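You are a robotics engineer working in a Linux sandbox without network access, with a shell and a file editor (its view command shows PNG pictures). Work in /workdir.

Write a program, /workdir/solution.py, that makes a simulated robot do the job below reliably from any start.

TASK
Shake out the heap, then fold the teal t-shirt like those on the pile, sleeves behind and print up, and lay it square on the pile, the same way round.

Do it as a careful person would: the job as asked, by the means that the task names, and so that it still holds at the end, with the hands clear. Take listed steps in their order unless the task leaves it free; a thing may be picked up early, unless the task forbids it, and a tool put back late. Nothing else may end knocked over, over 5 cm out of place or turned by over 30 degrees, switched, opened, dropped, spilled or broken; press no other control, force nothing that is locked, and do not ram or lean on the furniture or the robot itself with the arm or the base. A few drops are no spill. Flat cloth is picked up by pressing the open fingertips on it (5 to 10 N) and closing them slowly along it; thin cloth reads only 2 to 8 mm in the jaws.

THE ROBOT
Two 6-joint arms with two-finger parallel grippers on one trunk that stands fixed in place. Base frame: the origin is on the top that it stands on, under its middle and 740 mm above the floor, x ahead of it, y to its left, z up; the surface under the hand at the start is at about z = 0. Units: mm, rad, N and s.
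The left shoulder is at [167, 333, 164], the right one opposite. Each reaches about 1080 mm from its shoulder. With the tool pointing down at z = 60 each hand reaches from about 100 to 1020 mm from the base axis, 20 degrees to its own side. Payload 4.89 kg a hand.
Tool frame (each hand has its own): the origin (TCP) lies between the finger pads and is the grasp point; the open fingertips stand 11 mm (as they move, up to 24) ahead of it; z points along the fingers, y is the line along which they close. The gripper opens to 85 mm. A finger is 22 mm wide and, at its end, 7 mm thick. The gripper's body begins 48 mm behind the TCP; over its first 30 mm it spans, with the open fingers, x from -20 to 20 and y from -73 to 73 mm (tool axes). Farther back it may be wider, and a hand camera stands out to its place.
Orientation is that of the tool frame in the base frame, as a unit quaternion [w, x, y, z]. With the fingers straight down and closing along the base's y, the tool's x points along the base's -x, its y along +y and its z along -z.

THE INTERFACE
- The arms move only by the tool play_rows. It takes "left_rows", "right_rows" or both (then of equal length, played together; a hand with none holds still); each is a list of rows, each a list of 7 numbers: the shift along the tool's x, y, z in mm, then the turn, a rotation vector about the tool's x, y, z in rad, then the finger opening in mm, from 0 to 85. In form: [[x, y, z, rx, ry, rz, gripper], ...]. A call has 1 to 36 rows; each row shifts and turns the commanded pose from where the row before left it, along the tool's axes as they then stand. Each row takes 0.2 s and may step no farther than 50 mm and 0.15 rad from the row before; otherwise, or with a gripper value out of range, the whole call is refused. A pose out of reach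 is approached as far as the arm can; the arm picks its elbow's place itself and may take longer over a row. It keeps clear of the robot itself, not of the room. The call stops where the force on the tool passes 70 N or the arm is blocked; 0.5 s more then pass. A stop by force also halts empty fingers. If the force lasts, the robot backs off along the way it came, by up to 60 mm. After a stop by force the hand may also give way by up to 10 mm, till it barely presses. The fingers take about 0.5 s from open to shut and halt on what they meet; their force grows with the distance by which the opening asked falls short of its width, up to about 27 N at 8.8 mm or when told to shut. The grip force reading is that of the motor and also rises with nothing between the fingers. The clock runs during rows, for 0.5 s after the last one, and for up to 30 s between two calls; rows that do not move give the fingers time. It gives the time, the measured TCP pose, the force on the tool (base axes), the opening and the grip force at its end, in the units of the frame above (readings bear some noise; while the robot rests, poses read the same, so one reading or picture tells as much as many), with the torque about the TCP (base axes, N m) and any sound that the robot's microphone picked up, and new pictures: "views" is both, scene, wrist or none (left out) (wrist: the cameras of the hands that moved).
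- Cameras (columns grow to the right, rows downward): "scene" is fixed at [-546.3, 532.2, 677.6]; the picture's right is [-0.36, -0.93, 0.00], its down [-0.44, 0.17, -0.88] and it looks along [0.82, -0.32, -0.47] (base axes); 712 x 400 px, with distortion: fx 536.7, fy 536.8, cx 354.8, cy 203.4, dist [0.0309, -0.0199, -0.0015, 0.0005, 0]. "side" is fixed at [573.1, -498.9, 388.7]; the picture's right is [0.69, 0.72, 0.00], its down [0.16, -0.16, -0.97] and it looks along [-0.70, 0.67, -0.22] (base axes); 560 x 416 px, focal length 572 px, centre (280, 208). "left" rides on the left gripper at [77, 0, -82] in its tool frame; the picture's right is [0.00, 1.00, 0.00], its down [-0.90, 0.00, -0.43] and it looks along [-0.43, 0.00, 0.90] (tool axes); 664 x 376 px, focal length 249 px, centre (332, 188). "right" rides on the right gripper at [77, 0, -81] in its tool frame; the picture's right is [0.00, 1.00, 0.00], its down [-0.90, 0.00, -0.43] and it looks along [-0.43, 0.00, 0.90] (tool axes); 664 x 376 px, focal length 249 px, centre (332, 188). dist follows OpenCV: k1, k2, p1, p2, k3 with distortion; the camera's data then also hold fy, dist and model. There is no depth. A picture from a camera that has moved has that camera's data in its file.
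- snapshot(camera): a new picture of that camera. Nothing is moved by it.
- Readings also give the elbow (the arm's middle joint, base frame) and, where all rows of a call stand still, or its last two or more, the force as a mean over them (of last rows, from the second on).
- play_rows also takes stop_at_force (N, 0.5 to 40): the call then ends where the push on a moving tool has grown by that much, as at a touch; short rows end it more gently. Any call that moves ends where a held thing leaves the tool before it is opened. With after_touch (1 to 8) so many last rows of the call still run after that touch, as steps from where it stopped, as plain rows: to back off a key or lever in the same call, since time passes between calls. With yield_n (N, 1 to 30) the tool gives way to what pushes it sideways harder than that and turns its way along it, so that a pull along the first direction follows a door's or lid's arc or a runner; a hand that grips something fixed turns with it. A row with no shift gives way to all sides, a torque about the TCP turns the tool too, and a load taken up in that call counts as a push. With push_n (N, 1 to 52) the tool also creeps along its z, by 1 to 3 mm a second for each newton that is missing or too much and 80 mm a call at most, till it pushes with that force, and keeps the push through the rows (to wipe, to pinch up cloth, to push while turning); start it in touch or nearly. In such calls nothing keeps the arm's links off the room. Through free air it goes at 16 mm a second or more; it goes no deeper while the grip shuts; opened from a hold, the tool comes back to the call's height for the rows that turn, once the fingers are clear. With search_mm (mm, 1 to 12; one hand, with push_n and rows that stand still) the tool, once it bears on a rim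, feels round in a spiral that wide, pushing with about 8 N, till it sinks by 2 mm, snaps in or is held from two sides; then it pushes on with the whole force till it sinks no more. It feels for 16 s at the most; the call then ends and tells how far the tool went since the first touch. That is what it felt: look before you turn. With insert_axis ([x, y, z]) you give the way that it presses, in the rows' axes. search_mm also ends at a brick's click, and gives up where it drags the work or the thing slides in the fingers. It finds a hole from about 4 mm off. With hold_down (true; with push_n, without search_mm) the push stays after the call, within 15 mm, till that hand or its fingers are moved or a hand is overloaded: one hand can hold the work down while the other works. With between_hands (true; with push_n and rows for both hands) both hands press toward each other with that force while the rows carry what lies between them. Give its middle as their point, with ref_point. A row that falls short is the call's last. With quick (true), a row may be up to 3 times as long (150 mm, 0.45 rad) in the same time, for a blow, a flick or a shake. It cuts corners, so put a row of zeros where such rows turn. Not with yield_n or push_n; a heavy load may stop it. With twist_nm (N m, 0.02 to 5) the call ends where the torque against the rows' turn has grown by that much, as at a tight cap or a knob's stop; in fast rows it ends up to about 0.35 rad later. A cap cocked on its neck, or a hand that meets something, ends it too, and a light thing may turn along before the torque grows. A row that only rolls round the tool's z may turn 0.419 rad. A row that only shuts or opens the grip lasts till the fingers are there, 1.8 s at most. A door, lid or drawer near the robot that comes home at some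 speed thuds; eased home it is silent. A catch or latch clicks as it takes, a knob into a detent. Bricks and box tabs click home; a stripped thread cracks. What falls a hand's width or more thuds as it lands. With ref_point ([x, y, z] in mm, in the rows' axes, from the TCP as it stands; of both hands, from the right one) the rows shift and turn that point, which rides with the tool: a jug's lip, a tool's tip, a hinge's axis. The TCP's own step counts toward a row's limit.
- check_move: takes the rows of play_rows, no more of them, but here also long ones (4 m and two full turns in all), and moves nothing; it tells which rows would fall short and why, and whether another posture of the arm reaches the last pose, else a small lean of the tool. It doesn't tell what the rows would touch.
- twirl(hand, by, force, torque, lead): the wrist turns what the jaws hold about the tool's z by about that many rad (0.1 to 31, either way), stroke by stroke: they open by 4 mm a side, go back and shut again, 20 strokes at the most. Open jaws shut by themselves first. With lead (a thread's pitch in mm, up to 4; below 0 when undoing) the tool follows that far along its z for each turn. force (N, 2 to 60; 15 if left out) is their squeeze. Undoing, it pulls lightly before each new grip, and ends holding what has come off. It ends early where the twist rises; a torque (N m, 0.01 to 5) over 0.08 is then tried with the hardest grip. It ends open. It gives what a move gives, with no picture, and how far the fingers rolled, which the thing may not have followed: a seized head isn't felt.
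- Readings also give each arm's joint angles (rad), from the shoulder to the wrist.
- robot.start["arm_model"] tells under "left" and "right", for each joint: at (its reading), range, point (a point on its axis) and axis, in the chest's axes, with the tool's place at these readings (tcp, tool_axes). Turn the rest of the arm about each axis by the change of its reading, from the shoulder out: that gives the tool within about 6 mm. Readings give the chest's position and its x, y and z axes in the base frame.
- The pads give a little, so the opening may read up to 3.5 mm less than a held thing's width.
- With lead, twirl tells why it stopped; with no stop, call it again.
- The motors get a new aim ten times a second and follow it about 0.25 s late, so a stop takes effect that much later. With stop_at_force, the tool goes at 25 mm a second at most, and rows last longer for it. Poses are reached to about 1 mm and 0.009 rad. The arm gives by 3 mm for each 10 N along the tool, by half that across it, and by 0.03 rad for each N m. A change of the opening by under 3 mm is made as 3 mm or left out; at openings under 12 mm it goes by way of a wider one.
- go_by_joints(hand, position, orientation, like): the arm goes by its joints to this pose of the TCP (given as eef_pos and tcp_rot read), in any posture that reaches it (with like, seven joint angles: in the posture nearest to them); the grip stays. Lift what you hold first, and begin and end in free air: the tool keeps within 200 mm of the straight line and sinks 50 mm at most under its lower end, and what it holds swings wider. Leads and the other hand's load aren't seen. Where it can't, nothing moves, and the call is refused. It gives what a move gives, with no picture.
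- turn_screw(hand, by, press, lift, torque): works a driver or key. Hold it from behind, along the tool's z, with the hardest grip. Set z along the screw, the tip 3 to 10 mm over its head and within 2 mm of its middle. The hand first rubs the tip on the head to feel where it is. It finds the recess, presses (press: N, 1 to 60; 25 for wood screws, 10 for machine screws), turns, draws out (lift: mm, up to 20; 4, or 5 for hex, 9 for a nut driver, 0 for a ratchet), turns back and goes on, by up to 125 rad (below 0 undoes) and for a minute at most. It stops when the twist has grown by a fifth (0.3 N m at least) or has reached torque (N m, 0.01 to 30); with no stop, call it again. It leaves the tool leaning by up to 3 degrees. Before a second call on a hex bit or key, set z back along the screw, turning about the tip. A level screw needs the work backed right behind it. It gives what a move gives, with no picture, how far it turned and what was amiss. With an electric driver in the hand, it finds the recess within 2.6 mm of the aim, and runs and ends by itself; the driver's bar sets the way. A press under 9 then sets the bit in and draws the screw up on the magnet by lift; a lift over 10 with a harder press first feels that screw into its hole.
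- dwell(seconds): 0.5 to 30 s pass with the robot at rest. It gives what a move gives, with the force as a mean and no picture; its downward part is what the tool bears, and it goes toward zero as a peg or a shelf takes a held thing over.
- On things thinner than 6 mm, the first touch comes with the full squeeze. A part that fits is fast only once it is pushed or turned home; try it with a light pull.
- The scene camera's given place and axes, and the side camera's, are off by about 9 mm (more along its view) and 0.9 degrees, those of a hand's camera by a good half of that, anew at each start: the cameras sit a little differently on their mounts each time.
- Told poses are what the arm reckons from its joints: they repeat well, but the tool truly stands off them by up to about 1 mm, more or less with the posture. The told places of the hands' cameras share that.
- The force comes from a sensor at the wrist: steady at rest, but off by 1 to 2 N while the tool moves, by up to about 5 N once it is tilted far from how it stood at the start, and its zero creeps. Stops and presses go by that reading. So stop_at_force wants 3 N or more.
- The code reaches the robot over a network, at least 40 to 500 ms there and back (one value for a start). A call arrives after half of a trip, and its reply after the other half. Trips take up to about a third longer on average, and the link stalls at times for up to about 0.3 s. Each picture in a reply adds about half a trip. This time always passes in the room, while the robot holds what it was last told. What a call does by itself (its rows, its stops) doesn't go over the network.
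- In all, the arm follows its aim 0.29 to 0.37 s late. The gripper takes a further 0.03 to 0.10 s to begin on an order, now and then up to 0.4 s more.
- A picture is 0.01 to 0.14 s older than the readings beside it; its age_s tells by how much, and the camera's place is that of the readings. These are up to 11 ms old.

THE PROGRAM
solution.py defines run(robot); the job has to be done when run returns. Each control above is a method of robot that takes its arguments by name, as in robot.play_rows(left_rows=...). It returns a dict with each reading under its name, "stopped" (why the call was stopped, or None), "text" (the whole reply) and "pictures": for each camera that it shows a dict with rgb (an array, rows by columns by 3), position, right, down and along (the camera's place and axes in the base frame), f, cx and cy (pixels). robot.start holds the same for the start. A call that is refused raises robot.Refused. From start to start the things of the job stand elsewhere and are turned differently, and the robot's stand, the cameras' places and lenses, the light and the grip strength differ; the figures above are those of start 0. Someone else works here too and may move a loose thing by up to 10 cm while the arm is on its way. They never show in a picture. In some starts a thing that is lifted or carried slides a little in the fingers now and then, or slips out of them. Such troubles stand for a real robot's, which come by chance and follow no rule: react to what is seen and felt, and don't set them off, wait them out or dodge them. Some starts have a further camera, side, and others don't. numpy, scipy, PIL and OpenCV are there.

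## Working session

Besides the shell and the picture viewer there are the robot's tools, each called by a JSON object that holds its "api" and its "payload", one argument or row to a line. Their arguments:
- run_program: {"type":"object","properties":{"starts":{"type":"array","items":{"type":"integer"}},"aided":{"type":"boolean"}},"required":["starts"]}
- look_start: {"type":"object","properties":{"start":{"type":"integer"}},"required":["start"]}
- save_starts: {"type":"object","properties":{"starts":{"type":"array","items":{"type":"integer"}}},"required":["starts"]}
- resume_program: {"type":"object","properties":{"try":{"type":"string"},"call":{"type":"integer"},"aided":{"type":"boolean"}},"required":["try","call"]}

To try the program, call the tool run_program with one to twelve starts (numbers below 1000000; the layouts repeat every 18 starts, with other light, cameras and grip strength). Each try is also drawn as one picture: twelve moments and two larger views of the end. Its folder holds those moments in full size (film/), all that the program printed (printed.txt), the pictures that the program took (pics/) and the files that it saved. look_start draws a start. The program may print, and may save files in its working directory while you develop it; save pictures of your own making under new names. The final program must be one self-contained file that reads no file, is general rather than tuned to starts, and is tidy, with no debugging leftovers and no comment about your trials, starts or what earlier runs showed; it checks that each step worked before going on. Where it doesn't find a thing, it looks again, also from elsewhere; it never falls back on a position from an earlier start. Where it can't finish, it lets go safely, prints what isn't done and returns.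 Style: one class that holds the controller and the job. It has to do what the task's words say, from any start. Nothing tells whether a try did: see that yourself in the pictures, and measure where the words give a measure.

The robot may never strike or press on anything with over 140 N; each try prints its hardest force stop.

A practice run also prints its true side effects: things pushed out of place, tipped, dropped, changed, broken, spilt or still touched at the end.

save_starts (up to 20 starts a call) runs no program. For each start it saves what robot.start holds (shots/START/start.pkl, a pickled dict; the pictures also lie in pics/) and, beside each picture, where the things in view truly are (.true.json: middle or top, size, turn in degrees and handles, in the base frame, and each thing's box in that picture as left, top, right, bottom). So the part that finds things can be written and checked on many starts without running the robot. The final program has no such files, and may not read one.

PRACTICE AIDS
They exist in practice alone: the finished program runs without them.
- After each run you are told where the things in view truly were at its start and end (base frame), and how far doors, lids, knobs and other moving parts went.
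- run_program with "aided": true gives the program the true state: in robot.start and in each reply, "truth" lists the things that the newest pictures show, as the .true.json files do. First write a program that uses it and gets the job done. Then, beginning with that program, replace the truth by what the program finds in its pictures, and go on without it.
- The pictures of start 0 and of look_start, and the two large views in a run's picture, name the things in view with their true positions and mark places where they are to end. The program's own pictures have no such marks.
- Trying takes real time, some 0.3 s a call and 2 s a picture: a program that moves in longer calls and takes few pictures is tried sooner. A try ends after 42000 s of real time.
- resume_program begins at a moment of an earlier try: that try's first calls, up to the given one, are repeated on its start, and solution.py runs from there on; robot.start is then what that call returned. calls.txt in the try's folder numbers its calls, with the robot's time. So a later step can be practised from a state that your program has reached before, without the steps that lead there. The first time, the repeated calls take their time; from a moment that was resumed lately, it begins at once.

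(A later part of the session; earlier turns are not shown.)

{"api": "run_program", "payload": {
  "starts": [288,289,291,292,293,294,297,298,302,303,304,305],
  "aided": true
}}

```text
start 288: the program ran to its end; ended at 307 s after 183 calls; force stops 0; side effects: none; picture: runs/043_start288/film.png
truly, at the start (base frame, mm): teal t-shirt middle [126.0, 90.0, 35.0], its own corners (two of the hem, then the upper outer ends) [[207.0, 85.0, 2.0], [131.0, 67.0, 1.0], [109.0, 188.0, 1.0], [187.0, 17.0, 3.0]], the middle of its top edge [35.0, 143.0, 2.0], 17% lying open; washing tub middle [311.0, 527.0, 30.0], turned 12.0 degrees; folded teal t-shirt middle [381.0, -218.0, 52.0], turned -70.0 degrees; folded teal t-shirt middle [392.0, -216.0, 31.0], turned -69.0 degrees; folded teal t-shirt middle [384.0, -211.0, 10.0], turned -72.0 degrees; boxed spool middle [440.0, 900.0, 315.0], turned 0.0 degrees; boxed spool middle [355.0, 907.0, 315.0], turned 0.0 degrees
truly, at the end (base frame, mm): teal t-shirt middle [389.0, -217.0, 76.0], its own corners (two of the hem, then the upper outer ends) [[475.0, -124.0, 65.0], [478.0, -237.0, 77.0], [443.0, -261.0, 77.0], [423.0, -150.0, 80.0]], the middle of its top edge [499.0, -174.0, 53.0], 28% lying open; folded teal t-shirt middle [381.0, -218.0, 52.0], turned -70.0 degrees; folded teal t-shirt middle [392.0, -216.0, 31.0], turned -69.0 degrees; washing tub middle [311.0, 527.0, 30.0], turned 12.0 degrees; folded teal t-shirt middle [384.0, -211.0, 10.0], turned -72.0 degrees
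T: the fingers hold no clot|None shake ! open diag cuffs unfold cuffs unfold fold fold half pile

start 289: the program ran to its end; ended at 346 s after 180 calls; force stops 0; side effects: none; picture: runs/043_start289/film.png
truly, at the start (base frame, mm): teal t-shirt middle [194.0, 160.0, 35.0], its own corners (two of the hem, then the upper outer ends) [[113.0, 165.0, 2.0], [189.0, 183.0, 1.0], [211.0, 62.0, 1.0], [133.0, 233.0, 3.0]], the middle of its top edge [285.0, 107.0, 2.0], 17% lying open; washing tub middle [329.0, 591.0, 30.0], turned -1.0 degrees; boxed spool middle [405.0, 957.0, 315.0], turned 0.0 degrees; boxed spool middle [320.0, 953.0, 315.0], turned 0.0 degrees; boxed spool middle [490.0, 950.0, 315.0], turned 0.0 degrees; boxed spool middle [235.0, 954.0, 315.0], turned 0.0 degrees; folded teal t-shirt middle [270.0, -270.0, 52.0], turned -92.0 degrees; boxed spool middle [150.0, 946.0, 315.0], turned 0.0 degrees; folded teal t-shirt middle [279.0, -273.0, 31.0], turned -91.0 degrees; folded teal t-shirt middle [273.0, -269.0, 10.0], turned -94.0 degrees; boxed spool middle [660.0, 952.0, 315.0], turned 0.0 degrees
truly, at the end (base frame, mm): teal t-shirt middle [271.0, -271.0, 76.0], its own corners (two of the hem, then the upper outer ends) [[383.0, -214.0, 72.0], [351.0, -322.0, 77.0], [321.0, -334.0, 77.0], [310.0, -230.0, 75.0]], the middle of its top edge [394.0, -270.0, 56.0], 27% lying open; folded teal t-shirt middle [270.0, -270.0, 52.0], turned -92.0 degrees; folded teal t-shirt middle [279.0, -273.0, 31.0], turned -91.0 degrees; washing tub middle [329.0, 591.0, 30.0], turned -1.0 degrees; folded teal t-shirt middle [273.0, -269.0, 10.0], turned -94.0 degrees
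None shake open cuffs diag cuffs unfold cuffs unfold fold fold half pile

start 291: the program ran to its end; ended at 583 s after 314 calls; force stops 0; side effects: none; picture: runs/043_start291/film.png
truly, at the start (base frame, mm): teal t-shirt middle [144.0, 160.0, 35.0], its own corners (two of the hem, then the upper outer ends) [[63.0, 165.0, 2.0], [139.0, 183.0, 1.0], [161.0, 62.0, 1.0], [83.0, 233.0, 3.0]], the middle of its top edge [235.0, 107.0, 2.0], 17% lying open; washing tub middle [334.0, 581.0, 30.0], turned 0.0 degrees; folded teal t-shirt middle [323.0, -231.0, 52.0], turned -117.0 degrees; folded teal t-shirt middle [330.0, -234.0, 31.0], turned -116.0 degrees; folded teal t-shirt middle [327.0, -226.0, 10.0], turned -119.0 degrees; boxed spool middle [440.0, 950.0, 315.0], turned 0.0 degrees; boxed spool middle [355.0, 957.0, 315.0], turned 0.0 degrees
truly, at the end (base frame, mm): teal t-shirt middle [225.0, 173.0, 14.0], its own corners (two of the hem, then the upper outer ends) [[104.0, 219.0, 2.0], [104.0, 144.0, 6.0], [171.0, 111.0, 9.0], [218.0, 241.0, 16.0]], the middle of its top edge [125.0, 200.0, 2.0], 26% lying open; folded teal t-shirt middle [323.0, -231.0, 52.0], turned -117.0 degrees; folded teal t-shirt middle [330.0, -234.0, 31.0], turned -116.0 degrees; washing tub middle [334.0, 581.0, 30.0], turned 0.0 degrees; folded teal t-shirt middle [327.0, -226.0, 10.0], turned -119.0 degrees
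T: a fold has come out aske|T: a hand fell short|T: the cloth doesn't lie wh| (the cloth doesn't lie where it should) shake open cuffs diag cuffs unfold cuffs unfold fold fold ! open open cuffs diag cuffs unfold cuffs unfold fold fold ! !

start 292: the program ran to its end; ended at 308 s after 161 calls; force stops 0; side effects: none; picture: runs/043_start292/film.png
truly, at the start (base frame, mm): teal t-shirt middle [176.0, 40.0, 35.0], its own corners (two of the hem, then the upper outer ends) [[257.0, 35.0, 2.0], [181.0, 17.0, 1.0], [159.0, 138.0, 1.0], [237.0, -33.0, 3.0]], the middle of its top edge [85.0, 93.0, 2.0], 17% lying open; washing tub middle [364.0, 486.0, 30.0], turned -1.0 degrees
truly, at the end (base frame, mm): teal t-shirt middle [340.0, -335.0, 76.0], its own corners (two of the hem, then the upper outer ends) [[441.0, -290.0, 83.0], [421.0, -380.0, 71.0], [378.0, -391.0, 73.0], [379.0, -291.0, 72.0]], the middle of its top edge [464.0, -336.0, 58.0], 27% lying open; folded teal t-shirt middle [342.0, -334.0, 52.0], turned -94.0 degrees; folded teal t-shirt middle [351.0, -339.0, 31.0], turned -93.0 degrees; washing tub middle [364.0, 486.0, 30.0], turned -1.0 degrees; folded teal t-shirt middle [345.0, -335.0, 10.0], turned -96.0 degrees; boxed spool middle [320.0, 853.0, 315.0], turned 0.0 degrees
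None shake open diag cuffs unfold cuffs unfold fold fold half pile

start 293: the program ran to its end; ended at 620 s after 339 calls; force stops 0; side effects: none; picture: runs/043_start293/film.png
truly, at the start (base frame, mm): teal t-shirt middle [176.0, 40.0, 35.0], its own corners (two of the hem, then the upper outer ends) [[257.0, 35.0, 2.0], [181.0, 17.0, 1.0], [159.0, 138.0, 1.0], [237.0, -33.0, 3.0]], the middle of its top edge [85.0, 93.0, 2.0], 17% lying open; boxed spool middle [660.0, 852.0, 315.0], turned 0.0 degrees; boxed spool middle [490.0, 850.0, 315.0], turned 0.0 degrees; washing tub middle [337.0, 472.0, 30.0], turned 9.0 degrees; boxed spool middle [405.0, 857.0, 315.0], turned 0.0 degrees; boxed spool middle [320.0, 853.0, 315.0], turned 0.0 degrees
truly, at the end (base frame, mm): teal t-shirt middle [374.0, 39.0, 9.0], its own corners (two of the hem, then the upper outer ends) [[615.0, -31.0, 12.0], [596.0, -70.0, 14.0], [233.0, -10.0, 17.0], [292.0, 160.0, 34.0]], the middle of its top edge [177.0, 113.0, 2.0], 50% lying open; folded teal t-shirt middle [372.0, -346.0, 52.0], turned -90.0 degrees; folded teal t-shirt middle [384.0, -346.0, 31.0], turned -89.0 degrees; folded teal t-shirt middle [375.0, -343.0, 10.0], turned -91.0 degrees; washing tub middle [337.0, 472.0, 30.0], turned 9.0 degrees; boxed spool middle [490.0, 850.0, 315.0], turned 0.0 degrees; boxed spool middle [405.0, 857.0, 315.0], turned 0.0 degrees; boxed spool middle [320.0, 853.0, 315.0], turned 0.0 degrees
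T: a fold has come out aske|T: a fold has come out aske|T: a fold has come out aske| on the pile (a fold has come out askew) shake open diag cuffs unfold cuffs unfold fold fold ! open cuffs diag cuffs unfold cuffs unfold fold ! open cuffs unfold cuffs unfold fold fold !

start 294: the program ran to its end; ended at 355 s after 181 calls; force stops 0; side effects: none; picture: runs/043_start294/film.png
truly, at the start (base frame, mm): teal t-shirt middle [176.0, 40.0, 35.0], its own corners (two of the hem, then the upper outer ends) [[257.0, 35.0, 2.0], [181.0, 17.0, 1.0], [159.0, 138.0, 1.0], [237.0, -33.0, 3.0]], the middle of its top edge [85.0, 93.0, 2.0], 17% lying open; washing tub middle [416.0, 493.0, 30.0], turned 9.0 degrees; folded teal t-shirt middle [315.0, -322.0, 52.0], turned -94.0 degrees; folded teal t-shirt middle [324.0, -327.0, 31.0], turned -93.0 degrees
truly, at the end (base frame, mm): teal t-shirt middle [311.0, -324.0, 75.0], its own corners (two of the hem, then the upper outer ends) [[431.0, -281.0, 67.0], [406.0, -373.0, 70.0], [352.0, -387.0, 73.0], [357.0, -280.0, 73.0]], the middle of its top edge [434.0, -320.0, 62.0], 27% lying open; folded teal t-shirt middle [315.0, -322.0, 52.0], turned -94.0 degrees; folded teal t-shirt middle [324.0, -327.0, 31.0], turned -93.0 degrees; washing tub middle [416.0, 493.0, 30.0], turned 9.0 degrees; folded teal t-shirt middle [318.0, -323.0, 10.0], turned -96.0 degrees; boxed spool middle [320.0, 853.0, 315.0], turned 0.0 degrees
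T: stopped in row 4 (left h|None shake open diag cuffs unfold cuffs ! unfold fold fold half pile

start 297: the program ran to its end; ended at 317 s after 181 calls; force stops 0; side effects: none; picture: runs/043_start297/film.png
truly, at the start (base frame, mm): teal t-shirt middle [176.0, 40.0, 35.0], its own corners (two of the hem, then the upper outer ends) [[257.0, 35.0, 2.0], [181.0, 17.0, 1.0], [159.0, 138.0, 1.0], [237.0, -33.0, 3.0]], the middle of its top edge [85.0, 93.0, 2.0], 17% lying open; washing tub middle [397.0, 485.0, 30.0], turned -2.0 degrees; boxed spool middle [660.0, 852.0, 315.0], turned 0.0 degrees; boxed spool middle [490.0, 850.0, 315.0], turned 0.0 degrees; boxed spool middle [405.0, 857.0, 315.0], turned 0.0 degrees
truly, at the end (base frame, mm): teal t-shirt middle [299.0, -353.0, 76.0], its own corners (two of the hem, then the upper outer ends) [[388.0, -285.0, 75.0], [388.0, -382.0, 73.0], [366.0, -411.0, 73.0], [310.0, -283.0, 74.0]], the middle of its top edge [411.0, -307.0, 64.0], 26% lying open; folded teal t-shirt middle [307.0, -354.0, 52.0], turned -78.0 degrees; folded teal t-shirt middle [319.0, -348.0, 31.0], turned -77.0 degrees; washing tub middle [397.0, 485.0, 30.0], turned -2.0 degrees; folded teal t-shirt middle [312.0, -344.0, 10.0], turned -80.0 degrees; boxed spool middle [490.0, 850.0, 315.0], turned 0.0 degrees; boxed spool middle [405.0, 857.0, 315.0], turned 0.0 degrees; boxed spool middle [320.0, 853.0, 315.0], turned 0.0 degrees
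None shake open diag cuffs unfold cuffs unfold fold fold half pile taut taut

start 298: the program ran to its end; ended at 520 s after 260 calls; force stops 0; side effects: none; picture: runs/043_start298/film.png
truly, at the start (base frame, mm): teal t-shirt middle [176.0, -10.0, 35.0], its own corners (two of the hem, then the upper outer ends) [[257.0, -15.0, 2.0], [181.0, -33.0, 1.0], [159.0, 88.0, 1.0], [237.0, -83.0, 3.0]], the middle of its top edge [85.0, 43.0, 2.0], 17% lying open; washing tub middle [417.0, 449.0, 30.0], turned 10.0 degrees; folded teal t-shirt middle [298.0, -344.0, 52.0], turned -114.0 degrees; folded teal t-shirt middle [305.0, -349.0, 31.0], turned -113.0 degrees
truly, at the end (base frame, mm): teal t-shirt middle [301.0, -345.0, 75.0], its own corners (two of the hem, then the upper outer ends) [[422.0, -346.0, 69.0], [378.0, -456.0, 76.0], [313.0, -411.0, 77.0], [375.0, -321.0, 75.0]], the middle of its top edge [404.0, -391.0, 66.0], 27% lying open; folded teal t-shirt middle [298.0, -344.0, 52.0], turned -114.0 degrees; boxed spool middle [490.0, 800.0, 315.0], turned 0.0 degrees; boxed spool middle [405.0, 807.0, 315.0], turned 0.0 degrees; boxed spool middle [320.0, 803.0, 315.0], turned 0.0 degrees; washing tub middle [417.0, 449.0, 30.0], turned 10.0 degrees; folded teal t-shirt middle [305.0, -349.0, 31.0], turned -113.0 degrees; folded teal t-shirt middle [302.0, -339.0, 10.0], turned -115.0 degrees; boxed spool middle [235.0, 804.0, 315.0], turned 0.0 degrees; boxed spool middle [660.0, 802.0, 315.0], turned 0.0 degrees
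None shake open cuffs cuffs diag cuffs unfold cuffs unfold diag cuffs unfold cuffs unfold fold fold half pile

start 302: the program ran to its end; ended at 360 s after 182 calls; force stops 0; side effects: none; picture: runs/043_start302/film.png
truly, at the start (base frame, mm): teal t-shirt middle [194.0, 160.0, 35.0], its own corners (two of the hem, then the upper outer ends) [[113.0, 165.0, 2.0], [189.0, 183.0, 1.0], [211.0, 62.0, 1.0], [133.0, 233.0, 3.0]], the middle of its top edge [285.0, 107.0, 2.0], 17% lying open; boxed spool middle [490.0, 950.0, 315.0], turned 0.0 degrees; boxed spool middle [405.0, 958.0, 315.0], turned 0.0 degrees; boxed spool middle [320.0, 954.0, 315.0], turned 0.0 degrees; boxed spool middle [660.0, 953.0, 315.0], turned 0.0 degrees; washing tub middle [324.0, 590.0, 30.0], turned 10.0 degrees; folded teal t-shirt middle [246.0, -202.0, 52.0], turned -119.0 degrees; folded teal t-shirt middle [253.0, -205.0, 31.0], turned -118.0 degrees; folded teal t-shirt middle [250.0, -197.0, 10.0], turned -121.0 degrees
truly, at the end (base frame, mm): teal t-shirt middle [246.0, -205.0, 75.0], its own corners (two of the hem, then the upper outer ends) [[391.0, -190.0, 75.0], [300.0, -309.0, 79.0], [254.0, -290.0, 80.0], [261.0, -248.0, 87.0]], the middle of its top edge [358.0, -248.0, 67.0], 29% lying open; folded teal t-shirt middle [246.0, -202.0, 52.0], turned -119.0 degrees; washing tub middle [324.0, 590.0, 30.0], turned 10.0 degrees; folded teal t-shirt middle [253.0, -205.0, 31.0], turned -118.0 degrees
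None shake open open open cuffs unfold cuffs unfold fold fold half pile

start 303: the program ran to its end; ended at 368 s after 190 calls; force stops 0; side effects: none; picture: runs/043_start303/film.png
truly, at the start (base frame, mm): teal t-shirt middle [194.0, 60.0, 35.0], its own corners (two of the hem, then the upper outer ends) [[113.0, 65.0, 2.0], [189.0, 83.0, 1.0], [211.0, -38.0, 1.0], [133.0, 133.0, 3.0]], the middle of its top edge [285.0, 7.0, 2.0], 17% lying open; washing tub middle [394.0, 482.0, 30.0], turned 23.0 degrees; boxed spool middle [490.0, 850.0, 315.0], turned 0.0 degrees; boxed spool middle [660.0, 852.0, 315.0], turned 0.0 degrees; boxed spool middle [405.0, 857.0, 315.0], turned 0.0 degrees; folded teal t-shirt middle [449.0, -352.0, 52.0], turned -74.0 degrees; folded teal t-shirt middle [461.0, -347.0, 31.0], turned -73.0 degrees; boxed spool middle [320.0, 853.0, 315.0], turned 0.0 degrees; folded teal t-shirt middle [454.0, -342.0, 10.0], turned -75.0 degrees
truly, at the end (base frame, mm): teal t-shirt middle [453.0, -359.0, 77.0], its own corners (two of the hem, then the upper outer ends) [[523.0, -300.0, 72.0], [547.0, -388.0, 75.0], [501.0, -412.0, 88.0], [474.0, -286.0, 78.0]], the middle of its top edge [571.0, -330.0, 58.0], 27% lying open; folded teal t-shirt middle [449.0, -352.0, 52.0], turned -74.0 degrees; folded teal t-shirt middle [461.0, -347.0, 31.0], turned -73.0 degrees; washing tub middle [394.0, 482.0, 30.0], turned 23.0 degrees; folded teal t-shirt middle [454.0, -342.0, 10.0], turned -75.0 degrees; boxed spool middle [490.0, 850.0, 315.0], turned 0.0 degrees; boxed spool middle [405.0, 857.0, 315.0], turned 0.0 degrees; boxed spool middle [320.0, 853.0, 315.0], turned 0.0 degrees
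None shake open cuffs cuffs unfold cuffs unfold cuffs unfold fold fold half pile

start 304: the program ran to its end; ended at 372 s after 225 calls; force stops 0; side effects: none; picture: runs/043_start304/film.png
truly, at the start (base frame, mm): teal t-shirt middle [194.0, 60.0, 35.0], its own corners (two of the hem, then the upper outer ends) [[113.0, 65.0, 2.0], [189.0, 83.0, 1.0], [211.0, -38.0, 1.0], [133.0, 133.0, 3.0]], the middle of its top edge [285.0, 7.0, 2.0], 17% lying open; washing tub middle [362.0, 497.0, 30.0], turned 14.0 degrees; boxed spool middle [490.0, 850.0, 315.0], turned 0.0 degrees; folded teal t-shirt middle [313.0, -284.0, 52.0], turned -81.0 degrees; boxed spool middle [660.0, 852.0, 315.0], turned 0.0 degrees; folded teal t-shirt middle [325.0, -279.0, 31.0], turned -80.0 degrees; folded teal t-shirt middle [319.0, -274.0, 10.0], turned -82.0 degrees; boxed spool middle [320.0, 853.0, 315.0], turned 0.0 degrees
truly, at the end (base frame, mm): teal t-shirt middle [312.0, -287.0, 75.0], its own corners (two of the hem, then the upper outer ends) [[417.0, -215.0, 68.0], [419.0, -330.0, 67.0], [362.0, -338.0, 75.0], [347.0, -232.0, 71.0]], the middle of its top edge [429.0, -259.0, 62.0], 27% lying open; folded teal t-shirt middle [313.0, -284.0, 52.0], turned -81.0 degrees; folded teal t-shirt middle [325.0, -279.0, 31.0], turned -80.0 degrees; washing tub middle [362.0, 497.0, 30.0], turned 14.0 degrees; folded teal t-shirt middle [319.0, -274.0, 10.0], turned -82.0 degrees; boxed spool middle [320.0, 853.0, 315.0], turned 0.0 degrees
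None shake open open open cuffs diag cuffs unfold cuffs unfold fold fold half pile taut taut

start 305: the program ran to its end; ended at 679 s after 412 calls; force stops 0; side effects: none; picture: runs/043_start305/film.png
truly, at the start (base frame, mm): teal t-shirt middle [194.0, 160.0, 35.0], its own corners (two of the hem, then the upper outer ends) [[113.0, 165.0, 2.0], [189.0, 183.0, 1.0], [211.0, 62.0, 1.0], [133.0, 233.0, 3.0]], the middle of its top edge [285.0, 107.0, 2.0], 17% lying open; washing tub middle [402.0, 587.0, 30.0], turned -17.0 degrees; folded teal t-shirt middle [265.0, -257.0, 52.0], turned -80.0 degrees; boxed spool middle [405.0, 957.0, 315.0], turned 0.0 degrees; folded teal t-shirt middle [277.0, -252.0, 31.0], turned -79.0 degrees
truly, at the end (base frame, mm): teal t-shirt middle [261.0, -259.0, 76.0], its own corners (two of the hem, then the upper outer ends) [[363.0, -175.0, 64.0], [359.0, -292.0, 66.0], [300.0, -334.0, 84.0], [252.0, -162.0, 82.0]], the middle of its top edge [382.0, -234.0, 63.0], 26% lying open; folded teal t-shirt middle [268.0, -257.0, 52.0], turned -80.0 degrees; folded teal t-shirt middle [280.0, -251.0, 31.0], turned -79.0 degrees; washing tub middle [402.0, 587.0, 30.0], turned -17.0 degrees; folded teal t-shirt middle [273.0, -247.0, 10.0], turned -82.0 degrees
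None shake open cuffs diag cuffs unfold cuffs unfold diag cuffs unfold cuffs unfold cuffs cuffs cuffs unfold cuffs unfold diag cuffs unfold cuffs unfold fold fold half pile taut taut
```

```bash
cd /workdir; for d in runs/043_start*; do s=${d##*start}; echo "== $s variant $((s%6))"; awk '/^>> fold_side/{f=1} /^>> (fold_half|open|lay|draw)/{f=0} f' $d/log.txt | grep -E '^(PINCH|edges|misfit|TROUBLE)' | awk '!s[$0]++' | cut -c1-150; grep '^block' $d/log.txt | tail -1 | cut -c1-200;  grep '^placing' $d/log.txt | tail -1; grep '^END' $d/log.txt | tail -1 | cut -c1-250; done
```

```text
== 288 variant 0
PINCH ('right', [316, 384, 0, 90, 0, 24, 0]) ('left', [641, 247, 0, -8, 0, 0, 0])
misfit ['left'] 3864.0 308.0 0.0
edges [95, 101, 99, 99, 92] [-130, -250, -167, -169, -167]
PINCH ('right', [248, -75, 0, 65, 0, 0, 0]) ('left', [587, -37, 0, -8, 0, 0, 0])
misfit ['left', 'right'] 1752.0 1752.0 56.0
edges [104, 107, 102, 98, 91] [-77, -88, -95, -98, -97]
block 232.0 199.2 1.0 [[-6.9, 22.2], [9.4, -30.1], [93.0, -50.9], [81.7, 67.7]] [-1.1, 16.9] 38.0
placing rise 26.0 printed 1.11 fill 0.99 ext [-110.0, 129.0, -104.0, 102.0] mark [-41.5, 6.5] turn -2.8
END a top 96.0 corners [[-106.7, -94.2], [120.0, -96.3], [121.2, 92.5], [-101.7, 96.4]] [75.0, 66.0, 80.0, 85.0] hem [[118.5, 58.4], [82.9, -48.9]] neck [124.1, 3.2] 53.0
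== 289 variant 1
PINCH ('left', [360, 390, 0, 82, 0, 0, 0]) ('right', [677, 228, 0, -12, 13, -3, 0])
misfit ['left'] 2780.0 208.0 0.0
edges [96, 98, 96, 96, 92] [-152, -262, -169, -168, -166]
PINCH ('right', [239, -69, 0, 72, 0, 0, 0]) ('left', [587, -48, 0, -12, 0, 0, 0])
misfit ['left', 'right'] 1216.0 1216.0 0.0
edges [104, 104, 99, 93, 90] [-82, -90, -95, -97, -93]
block 234.8 192.8 1.0 [[-14.1, 24.2], [27.4, -60.0], [75.5, -50.8], [89.0, 44.1]] [1.6, 8.1] 35.0
placing rise 24.4 printed 1.07 fill 1.00 ext [-118.0, 126.0, -100.0, 105.0] mark [-49.1, 3.5] turn 0.6
END a top 97.0 corners [[-111.7, -96.4], [117.4, -96.9], [123.2, 87.3], [-110.1, 92.7]] [77.0, 62.0, 75.0, 77.0] hem [[108.9, 59.9], [80.0, -48.9]] neck [121.5, 4.3] 56.0
== 291 variant 3
PINCH ('left', [338, 397, 0, 69, 0, 0, 0]) ('right', [593, 169, 0, -29, 0, 0, 0])
misfit ['left'] 2832.0 844.0 0.0
edges [84, 93, 94, 96, 93] [-143, -260, -172, -170, -167]
PINCH ('left', [103, 3, 0, -123, -7, -10, 0]) ('right', [441, -78, 0, -29, 0, 0, 0])
misfit ['left', 'right'] 3344.0 3344.0 0.0
edges [79, 88, 87, 87, 85] [-96, -100, -103, -99, -91]
TROUBLE a fold has come out askew
PINCH ('left', [304, 372, 0, 83, -3, -24, 0]) ('right', [593, 203, 0, -17, 0, 0, 0])
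misfit ['left'] 2228.0 180.0 0.0
edges [97, 99, 98, 97, 95] [-134, -260, -171, -170, -169]
PINCH ('right', [158, -42, 0, 66, 0, 0, 0]) ('left', [502, -66, 0, -17, 0, 0, 0])
misfit ['left', 'right'] 1672.0 1672.0 0.0
edges [97, 99, 96, 90, 86] [-87, -92, -95, -95, -91]
placing rise -0.4 printed 0.99 fill 0.99 ext [-115.0, 115.0, -102.0, 102.0] mark [-78.3, 5.9] turn 0.0
== 292 variant 4
PINCH ('right', [319, 313, 0, 109, -4, 11, 0]) ('left', [661, 229, 0, 2, 0, 0, 0])
misfit ['left'] 1564.0 108.0 0.0
edges [102, 100, 99, 100, 94] [-153, -264, -176, -174, -172]
PINCH ('right', [342, -168, 0, 87, 0, 0, 0]) ('left', [665, -65, 0, 2, 0, 0, 0])
misfit ['left', 'right'] 748.0 748.0 0.0
edges [112, 106, 103, 100, 96] [-88, -90, -93, -96, -92]
block 234.5 198.9 1.0 [[-10.4, 32.8], [10.6, -38.2], [90.2, -48.6], [86.7, 54.6]] [0.6, 8.3] 34.0
placing rise 27.6 printed 1.07 fill 0.99 ext [-118.0, 122.0, -98.0, 103.0] mark [-48.1, -0.8] turn 2.7
END a top 100.0 corners [[-116.0, -91.9], [118.7, -95.5], [104.3, 107.0], [-108.2, 92.0]] [79.0, 65.0, 65.0, 88.0] hem [[93.6, 52.2], [79.1, -38.8]] neck [119.3, 7.7] 58.0
== 293 variant 5
PINCH ('right', [354, 283, 0, 101, 0, 0, 0]) ('left', [676, 186, 0, -5, 0, 0, 0])
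misfit ['left'] 4928.0 2928.0 0.0
edges [74, 82, 87, 95, 92] [-152, -263, -172, -169, -164]
PINCH ('right', [314, -144, 0, 74, 0, 0, 0]) ('left', [650, -95, 0, -5, 0, 0, 0])
misfit ['left', 'right'] 4980.0 4980.0 28.0
edges [80, 85, 87, 89, 87] [-79, -89, -91, -96, -93]
TROUBLE a fold has come out askew
PINCH ('right', [348, 282, 0, 94, 0, 0, 0]) ('left', [674, 187, 0, -4, 0, 0, 0])
misfit ['left'] 7196.0 3240.0 0.0
edges [81, 83, 92, 98, 94] [-137, -257, -169, -163, -161]
PINCH ('left', [359, 275, 0, 78, 0, 0, 0]) ('right', [654, 108, 0, -18, 0, 0, 0])
misfit ['left'] 4836.0 1296.0 0.0
edges [81, 88, 97, 101, 100] [-154, -252, -167, -164, -161]
PINCH ('right', [217, -128, 0, 62, 0, 0, 0]) ('left', [560, -163, 0, -18, 0, 0, 0])
misfit ['left', 'right'] 3420.0 3420.0 56.0
edges [86, 90, 94, 91, 86] [-91, -89, -96, -105, -101]
placing rise -0.2 printed 1.00 fill 0.98 ext [-116.0, 116.0, -102.0, 102.0] mark [-74.1, 7.4] turn 0.1
== 294 variant 0
PINCH ('left', [389, 313, 0, 73, 0, 0, 0]) ('right', [650, 75, 0, -27, 0, 0, 0])
misfit ['left'] 3164.0 348.0 0.0
edges [95, 97, 95, 96, 92] [-151, -250, -169, -172, -171]
PINCH ('right', [165, -95, 0, 56, 0, 0, 0]) ('left', [498, -178, 0, -27, 0, 0, 0])
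misfit ['left', 'right'] 320.0 320.0 0.0
edges [99, 100, 95, 94, 92] [-93, -95, -98, -95, -91]
block 234.3 196.7 1.0 [[-17.3, 18.9], [18.5, -48.2], [83.1, -62.0], [83.5, 39.5]] [8.3, 6.3] 38.0
placing rise 23.8 printed 1.07 fill 0.96 ext [-120.0, 121.0, -101.0, 106.0] mark [-61.3, 5.3] turn 3.4
END a top 98.0 corners [[-113.4, -97.0], [111.2, -100.8], [104.2, 104.2], [-109.5, 91.6]] [75.0, 69.0, 76.0, 77.0] hem [[111.3, 50.5], [91.8, -42.8]] neck [116.6, 11.7] 62.0
== 297 variant 3
PINCH ('left', [377, 288, 0, 74, 0, 0, 0]) ('right', [643, 70, 0, -25, 0, 0, 0])
misfit ['left'] 5232.0 1892.0 0.0
edges [80, 87, 91, 95, 96] [-151, -255, -167, -167, -163]
PINCH ('right', [175, -118, 0, 54, 0, 0, 0]) ('left', [510, -185, 0, -25, 0, 0, 0])
misfit ['left', 'right'] 2376.0 2376.0 24.0
edges [92, 94, 93, 89, 88] [-84, -86, -92, -99, -100]
block 231.8 187.9 1.0 [[-14.5, 16.9], [-7.1, -31.6], [75.2, -70.1], [85.5, 67.4]] [-0.8, 9.0] 43.0
placing rise 27.2 printed 1.08 fill 0.98 ext [-124.0, 121.0, -97.0, 107.0] mark [-52.4, 10.6] turn 4.5
END a top 100.0 corners [[-106.8, -92.7], [121.0, -75.4], [105.7, 104.9], [-117.7, 88.7]] [79.0, 67.0, 58.0, 83.0] hem [[92.9, 50.4], [72.4, -44.5]] neck [110.7, 24.0] 64.0
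== 298 variant 4
PINCH ('left', [228, 272, 0, -64, -5, 11, 0]) ('right', [584, 263, 0, 16, 0, 0, 0])
misfit ['left'] 1916.0 468.0 0.0
edges [101, 107, 105, 100, 91] [-126, -265, -206, -169, -169]
PINCH ('right', [367, -196, 0, 97, 0, 0, 0]) ('left', [668, -13, 0, 16, 0, 0, 0])
misfit ['left', 'right'] 1060.0 1060.0 0.0
edges [100, 104, 102, 96, 88] [-88, -92, -95, -98, -95]
block 235.3 194.9 1.0 [[-5.6, 32.5], [2.1, -49.8], [82.0, -39.4], [89.8, 53.0]] [12.8, 2.2] 39.0
placing rise 25.0 printed 1.04 fill 0.97 ext [-113.0, 124.0, -102.0, 106.0] mark [-56.5, 3.5] turn 0.5
END a top 98.0 corners [[111.0, -96.2], [110.2, 102.7], [-110.2, 91.2], [-110.6, -95.0]] [87.0, 75.0, 82.0, 77.0] hem [[112.7, 50.2], [117.2, -68.2]] neck [114.5, 1.7] 66.0
== 302 variant 2
PINCH ('left', [401, 441, 0, 72, 4, 11, 0]) ('right', [638, 178, 0, -31, 0, 0, 0])
misfit ['left'] 3820.0 264.0 0.0
edges [104, 103, 105, 103, 99] [-128, -250, -170, -164, -167]
PINCH ('left', [160, 34, 0, -142, 0, 0, 0]) ('right', [480, -62, 0, -31, 0, 0, 0])
misfit ['left', 'right'] 984.0 984.0 1020.0
edges [122, 116, 112, 104, 99] [-82, -92, -97, -99, -97]
block 233.3 211.6 1.0 [[-10.2, 77.7], [8.9, -48.7], [97.4, -61.8], [109.0, -32.6]] [7.3, 21.6] 45.0
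placing rise 25.2 printed 1.05 fill 0.95 ext [-114.0, 123.0, -111.0, 117.0] mark [-55.7, 6.7] turn -2.2
END a top 96.0 corners [[115.4, -84.3], [102.3, 119.3], [-107.8, 101.5], [-109.5, -102.2]] [81.0, 86.0, 80.0, 71.0] hem [[118.8, 85.0], [95.9, -63.0]] neck [117.6, 18.3] 67.0
== 303 variant 3
PINCH ('left', [357, 274, 0, -97, 0, 0, 0]) ('right', [665, 113, 0, -14, 0, 0, 0])
misfit ['left'] 2304.0 788.0 0.0
edges [91, 91, 94, 97, 94] [-153, -268, -174, -171, -165]
PINCH ('right', [238, -168, 0, 70, 0, 0, 0]) ('left', [580, -160, 0, -14, 0, 0, 0])
misfit ['left', 'right'] 1764.0 1764.0 0.0
edges [91, 91, 92, 89, 88] [-93, -92, -100, -106, -107]
block 231.8 197.7 1.0 [[-15.3, 29.1], [12.3, -60.9], [73.1, -61.2], [73.8, 68.8]] [-1.0, -3.4] 35.0
placing rise 26.9 printed 1.09 fill 0.99 ext [-112.0, 125.0, -104.0, 100.0] mark [-46.5, -3.2] turn -1.4
END a top 100.0 corners [[-115.4, -94.2], [114.2, -104.4], [123.6, 75.9], [-103.1, 91.4]] [81.0, 60.0, 63.0, 78.0] hem [[85.7, 28.5], [80.6, -62.6]] neck [121.7, -15.2] 58.0
== 304 variant 4
PINCH ('left', [362, 318, 0, 82, 0, 0, 0]) ('right', [644, 121, 0, -20, 0, 0, 0])
misfit ['left'] 1936.0 348.0 0.0
edges [92, 96, 97, 98, 92] [-140, -266, -171, -173, -165]
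PINCH ('right', [198, -129, 0, 66, 0, 0, 0]) ('left', [544, -148, 0, -20, 0, 0, 0])
misfit ['left', 'right'] 664.0 664.0 0.0
edges [100, 103, 100, 98, 92] [-87, -93, -96, -95, -91]
block 237.3 195.6 1.0 [[-8.5, 26.7], [7.5, -38.7], [84.3, -51.6], [91.5, 53.0]] [10.6, 6.0] 37.0
placing rise 25.3 printed 1.08 fill 1.00 ext [-116.0, 122.0, -101.0, 101.0] mark [-48.4, 0.0] turn 1.6
END a top 94.0 corners [[-107.7, -96.3], [115.6, -88.9], [112.1, 91.1], [-106.7, 92.1]] [78.0, 75.0, 71.0, 82.0] hem [[112.8, 52.4], [95.8, -61.3]] neck [117.4, 7.1] 62.0
== 305 variant 5
PINCH ('left', [370, 379, 0, 70, 0, 0, 0]) ('right', [632, 162, 0, -28, 0, 0, 0])
misfit ['left'] 5408.0 2636.0 0.0
edges [76, 87, 91, 98, 96] [-123, -262, -170, -169, -164]
PINCH ('left', [153, 11, 0, -124, 0, 0, 0]) ('right', [480, -80, 0, -28, 0, 0, 0])
misfit ['left', 'right'] 2904.0 2904.0 0.0
edges [75, 85, 87, 92, 92] [-91, -95, -100, -99, -92]
block 234.6 197.0 1.0 [[-18.9, 43.1], [3.3, -59.6], [80.6, -87.4], [120.0, 95.0]] [9.1, 3.6] 37.0
placing rise 25.7 printed 1.05 fill 0.96 ext [-117.0, 124.0, -98.0, 99.0] mark [-52.3, -0.3] turn 2.7
END a top 97.0 corners [[-109.8, -95.7], [110.8, -88.8], [114.1, 85.9], [-108.5, 89.6]] [84.0, 65.0, 73.0, 74.0] hem [[111.8, 63.9], [84.9, -50.0]] neck [118.8, 2.4] 63.0
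```

```bash
cd /workdir; grep -n -B12 -A6 'TROUBLE a hand fell short' runs/043_start291/log.txt | cut -c1-330; grep -n -B8 -A3 'TROUBLE stopped' runs/043_start294/log.txt | cut -c1-330;  grep -l "fell short" runs/03[45]*/log.txt runs/026*/log.txt; grep -n -B4 'TROUBLE a hand fell short' runs/034_start133/log.txt | cut -c1-330
```

```text
609-   T [[569,73,23],[554,44,20],[180,108,23],[252,234,33]] [131,205,2] 0.5 40.0
610-PINCH ('left', [569, 130, 0, -107, 0, 0, 0]) ('right', [526, 4, 0, 73, 0, 0, 0])
611-#302 t=561.0 w=8487  l:[586.1,124,25.1,-107.4,-4.9,1.4] F[-0.1,-0.1,0.2] M[0.04,-0.05,0.0] g37.2 r:[541.9,-0.3,25,72.8,-4.9,1.4] F[0.1,-0.5,0.3] M[0.1,-0.01,0.01] g37.6
612-   T [[569,73,23],[554,44,20],[180,108,23],[252,234,33]] [131,205,2] 0.5 40.0
613-#303 t=562.9 w=8504  l:[587.6,124.6,0.8,-107.3,-4.7,1.5] F[-0.1,-0.3,2.4] M[0.07,0.03,0.0] g37.2 r:[543.5,-0.9,1.7,72.7,-4.8,1.6] F[0.4,-0.5,3.5] M[0.09,0.11,0.02] g37.6
614-   T [[569,73,22],[555,45,20],[180,108,23],[252,234,33]] [131,205,2] 0.5 40.0
615-#304 t=565.4 w=8547  l:[575.1,128.1,2.4,-107.1,-11.8,3.6] F[1.2,-1.9,6.8] M[0.05,0.08,-0.02] g4.0 r:[532.1,3.1,3.9,73,-12,4.0] F[2,-0.6,6.8] M[0.08,0.04,-0.01] g6.8
616-   T [[569,76,32],[557,48,27],[181,105,19],[253,235,31]] [131,203,2] 0.5 39.0
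617-#305 t=570.3 w=8629  l:[146.9,266.5,19.4,-127.9,-13.3,9.1] F[0.1,-2.2,1.2] M[0.09,-0.07,0.03] g3.6 r:[110.4,132.6,17.9,63.7,-5.3,1.2] F[0.8,0.3,0.8] M[0.12,0,0.05] g3.2
618-   T [[109,225,31],[103,148,7],[167,112,8],[216,243,14]] [122,202,2] 0.2 40.0
619-#306 t=572.0 w=8657  l:[132.5,271.5,31.5,-127.9,-13.3,9.1] F[0.4,-0.4,0.4] M[0.07,0.03,-0.02] g29.6 r:[95.1,137.3,30.9,63.7,-5.3,1.2] F[0.2,-0.4,0.1] M[0.06,0.01,-0.02] g29.2 left hand out of reach, approached as far as the arm can: row 4 (row 4: the arm would meet the robot's body; short by 4.0 mm and 0.0 rad)
620-   T [[104,219,2],[105,144,6],[171,111,9],[219,241,16]] [125,200,2] 0.2 40.0
621:TROUBLE a hand fell short
622-#307 t=573.5 w=8674  l:[162.1,251.5,154.3,-127.9,-13.2,9.0] F[-0.1,-0.7,0.4] M[0.08,-0.03,-0.03] g29.6 r:[107.2,134.8,159.5,63.7,-5.3,1.3] F[-0.3,-0.5,0.4] M[0.06,-0.06,-0.02] g29.2
623-   T [[104,219,2],[104,144,6],[171,111,9],[218,241,16]] [125,200,2] 0.3 40.0
624-#309 t=576.3 w=8677  l:[451.9,326.3,489.5,-0.2,-9.1,0.0] F[-0.5,-0.6,0.4] M[0.06,-0.09,-0.01] g85.2 r:[449.1,46,490.7,0,-9.1,-0.1] F[-0.2,-0.8,0.5] M[0.11,-0.03,-0.02] g84.8
625-   T [[104,219,2],[104,144,6],[171,111,9],[218,241,16]] [125,200,2] 0.3 40.0
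626-#311 t=578.5 w=8679  l:[339.8,376.3,490.7,0.1,-24.1,-0.3] F[1,0,1.2] M[0.02,0.08,0.03] g85.2 r:[340,-2.8,489.4,-0.4,-23.9,0.1] F[0.9,0.2,1.6] M[0.01,0.02,0.02] g84.8
627-   T [[104,219,2],[104,144,6],[171,111,9],[218,241,16]] [125,200,2] 0.3 40.0
199-#103 t=209.1 w=3396  l:[399.8,152.4,27.8,59.1,0,-0.3] F[0.2,-0.5,0.6] M[0.06,0.05,-0.02] g26.1 r:[298.5,-19.1,27.3,59.3,0.1,-0.1] F[0,0.1,0.4] M[-0.04,-0.02,-0.01] g26.1
200-   T [[689,83,2],[511,-208,4],[169,-128,7],[435,330,12]] [372,51,6] 0.8 28.0
201-#104 t=211.2 w=3421  l:[399.5,153.9,4.2,59,0.5,0.1] F[-0.2,0.2,3.4] M[0.05,0.08,0.0] g26.1 r:[297.3,-17.9,4.2,58.8,0.1,0.1] F[0.8,-0.3,3.2] M[-0.04,0.09,0.0] g26.1
202-   T [[689,83,2],[511,-208,4],[169,-128,7],[435,330,12]] [372,51,6] 0.8 26.0
203-#105 t=213.9 w=3500  l:[389.4,161.1,4.2,59.1,0.1,-0.1] F[2,-1.1,7.1] M[0,0.05,0.0] g5.1 r:[287.6,-11.5,4.3,59.2,-0,0.3] F[1.9,0.7,5.2] M[0.01,0.04,-0.01] g6.0
204-   T [[689,83,2],[509,-206,5],[170,-128,7],[437,330,11]] [361,58,10] 0.8 25.0
205-#106 t=215.5 w=3543 stopped in row 4 (left hand): the held t l:[355.9,180.8,46.8,59.1,4.4,-2.9] F[0.7,-0.6,-0.4] M[0.08,0.12,-0.01] g0.0 r:[252.9,5.7,48.7,59.2,4.8,-3.1] F[0.3,0.3,0.5] M[0,0.06,0.0] g5.7
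206-   T [[688,85,2],[509,-206,5],[170,-129,8],[442,319,11]] [330,52,16] 0.8 59.0
207:TROUBLE stopped in row 4 (left hand): the held thing left the tool; the commanded pose is now the measured one
208-#107 t=217.2 w=3577  l:[355.9,181,60.5,59.1,4.2,-2.8] F[0,0,-0.2] M[-0.02,0.02,0.0] g39.9 r:[252.3,5.2,62.9,59.2,4.6,-3.0] F[0.1,0.1,-0.1] M[-0.04,0.03,0.01] g40.5
209-   T [[688,85,2],[509,-206,5],[169,-128,8],[442,319,11]] [333,52,6] 0.8 30.0
210-#108 t=218.9 w=3579  l:[347.9,186.6,160.3,59.1,4.6,-2.9] F[0.3,-0.3,0.5] M[0.03,0.07,-0.02] g39.9 r:[244.9,10.8,159.4,59.2,4.6,-3.0] F[-0.3,0,0.1] M[0,-0.05,0.01] g40.5
runs/034_start133/log.txt
259-#133 t=235.7 w=2551  l:[510.8,-75.4,2,-24.8,2.7,5.2] F[-0.2,-0.6,4.1] M[-0.08,-0.12,-0.02] g2.4 r:[168.5,-9.8,1.5,155.4,2.4,5.7] F[-0.8,-1.1,8.9] M[0.08,0.17,0.04] g2.4
260-   T [[607,72,12],[525,-82,2],[149,-8,11],[242,148,22]] [177,245,2] 0.7 23.0
261-#134 t=238.7 w=2605  l:[554.1,19.5,17.1,-25,-7.9,-21.8] F[0.1,-0.1,0.7] M[0.03,-0.04,-0.09] g2.4 r:[274.9,218.2,34.8,147.3,-9.8,-9.4] F[-1.8,0,-0.3] M[0.02,-0.25,0.06] g2.4 right hand out of reach, approached as far as the arm can: row 11 (row 11: the arm would meet the other arm; short by 11.0 mm and 0.035 rad)
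262-   T [[609,73,11],[569,13,19],[257,225,46],[249,163,18]] [177,245,2] 0.5 50.0
263:TROUBLE a hand fell short
--
272-dump 10 fold!
273-LOOK area 96108.0 open 0.5 top 25.0 ink 0
274-misfit ['left'] 38380.0 8408.0 0.0
275-edges [96, 99, 98, 101, 101] [-104, -107, -107, -105, -102]
276:TROUBLE a hand fell short
```

```bash
cd /workdir; python3 dev/ends.py 043; ls -la tmp/m.png
```

```text
-rw-r--r-- 1 agent agent 1813100 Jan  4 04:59 tmp/m.png
```

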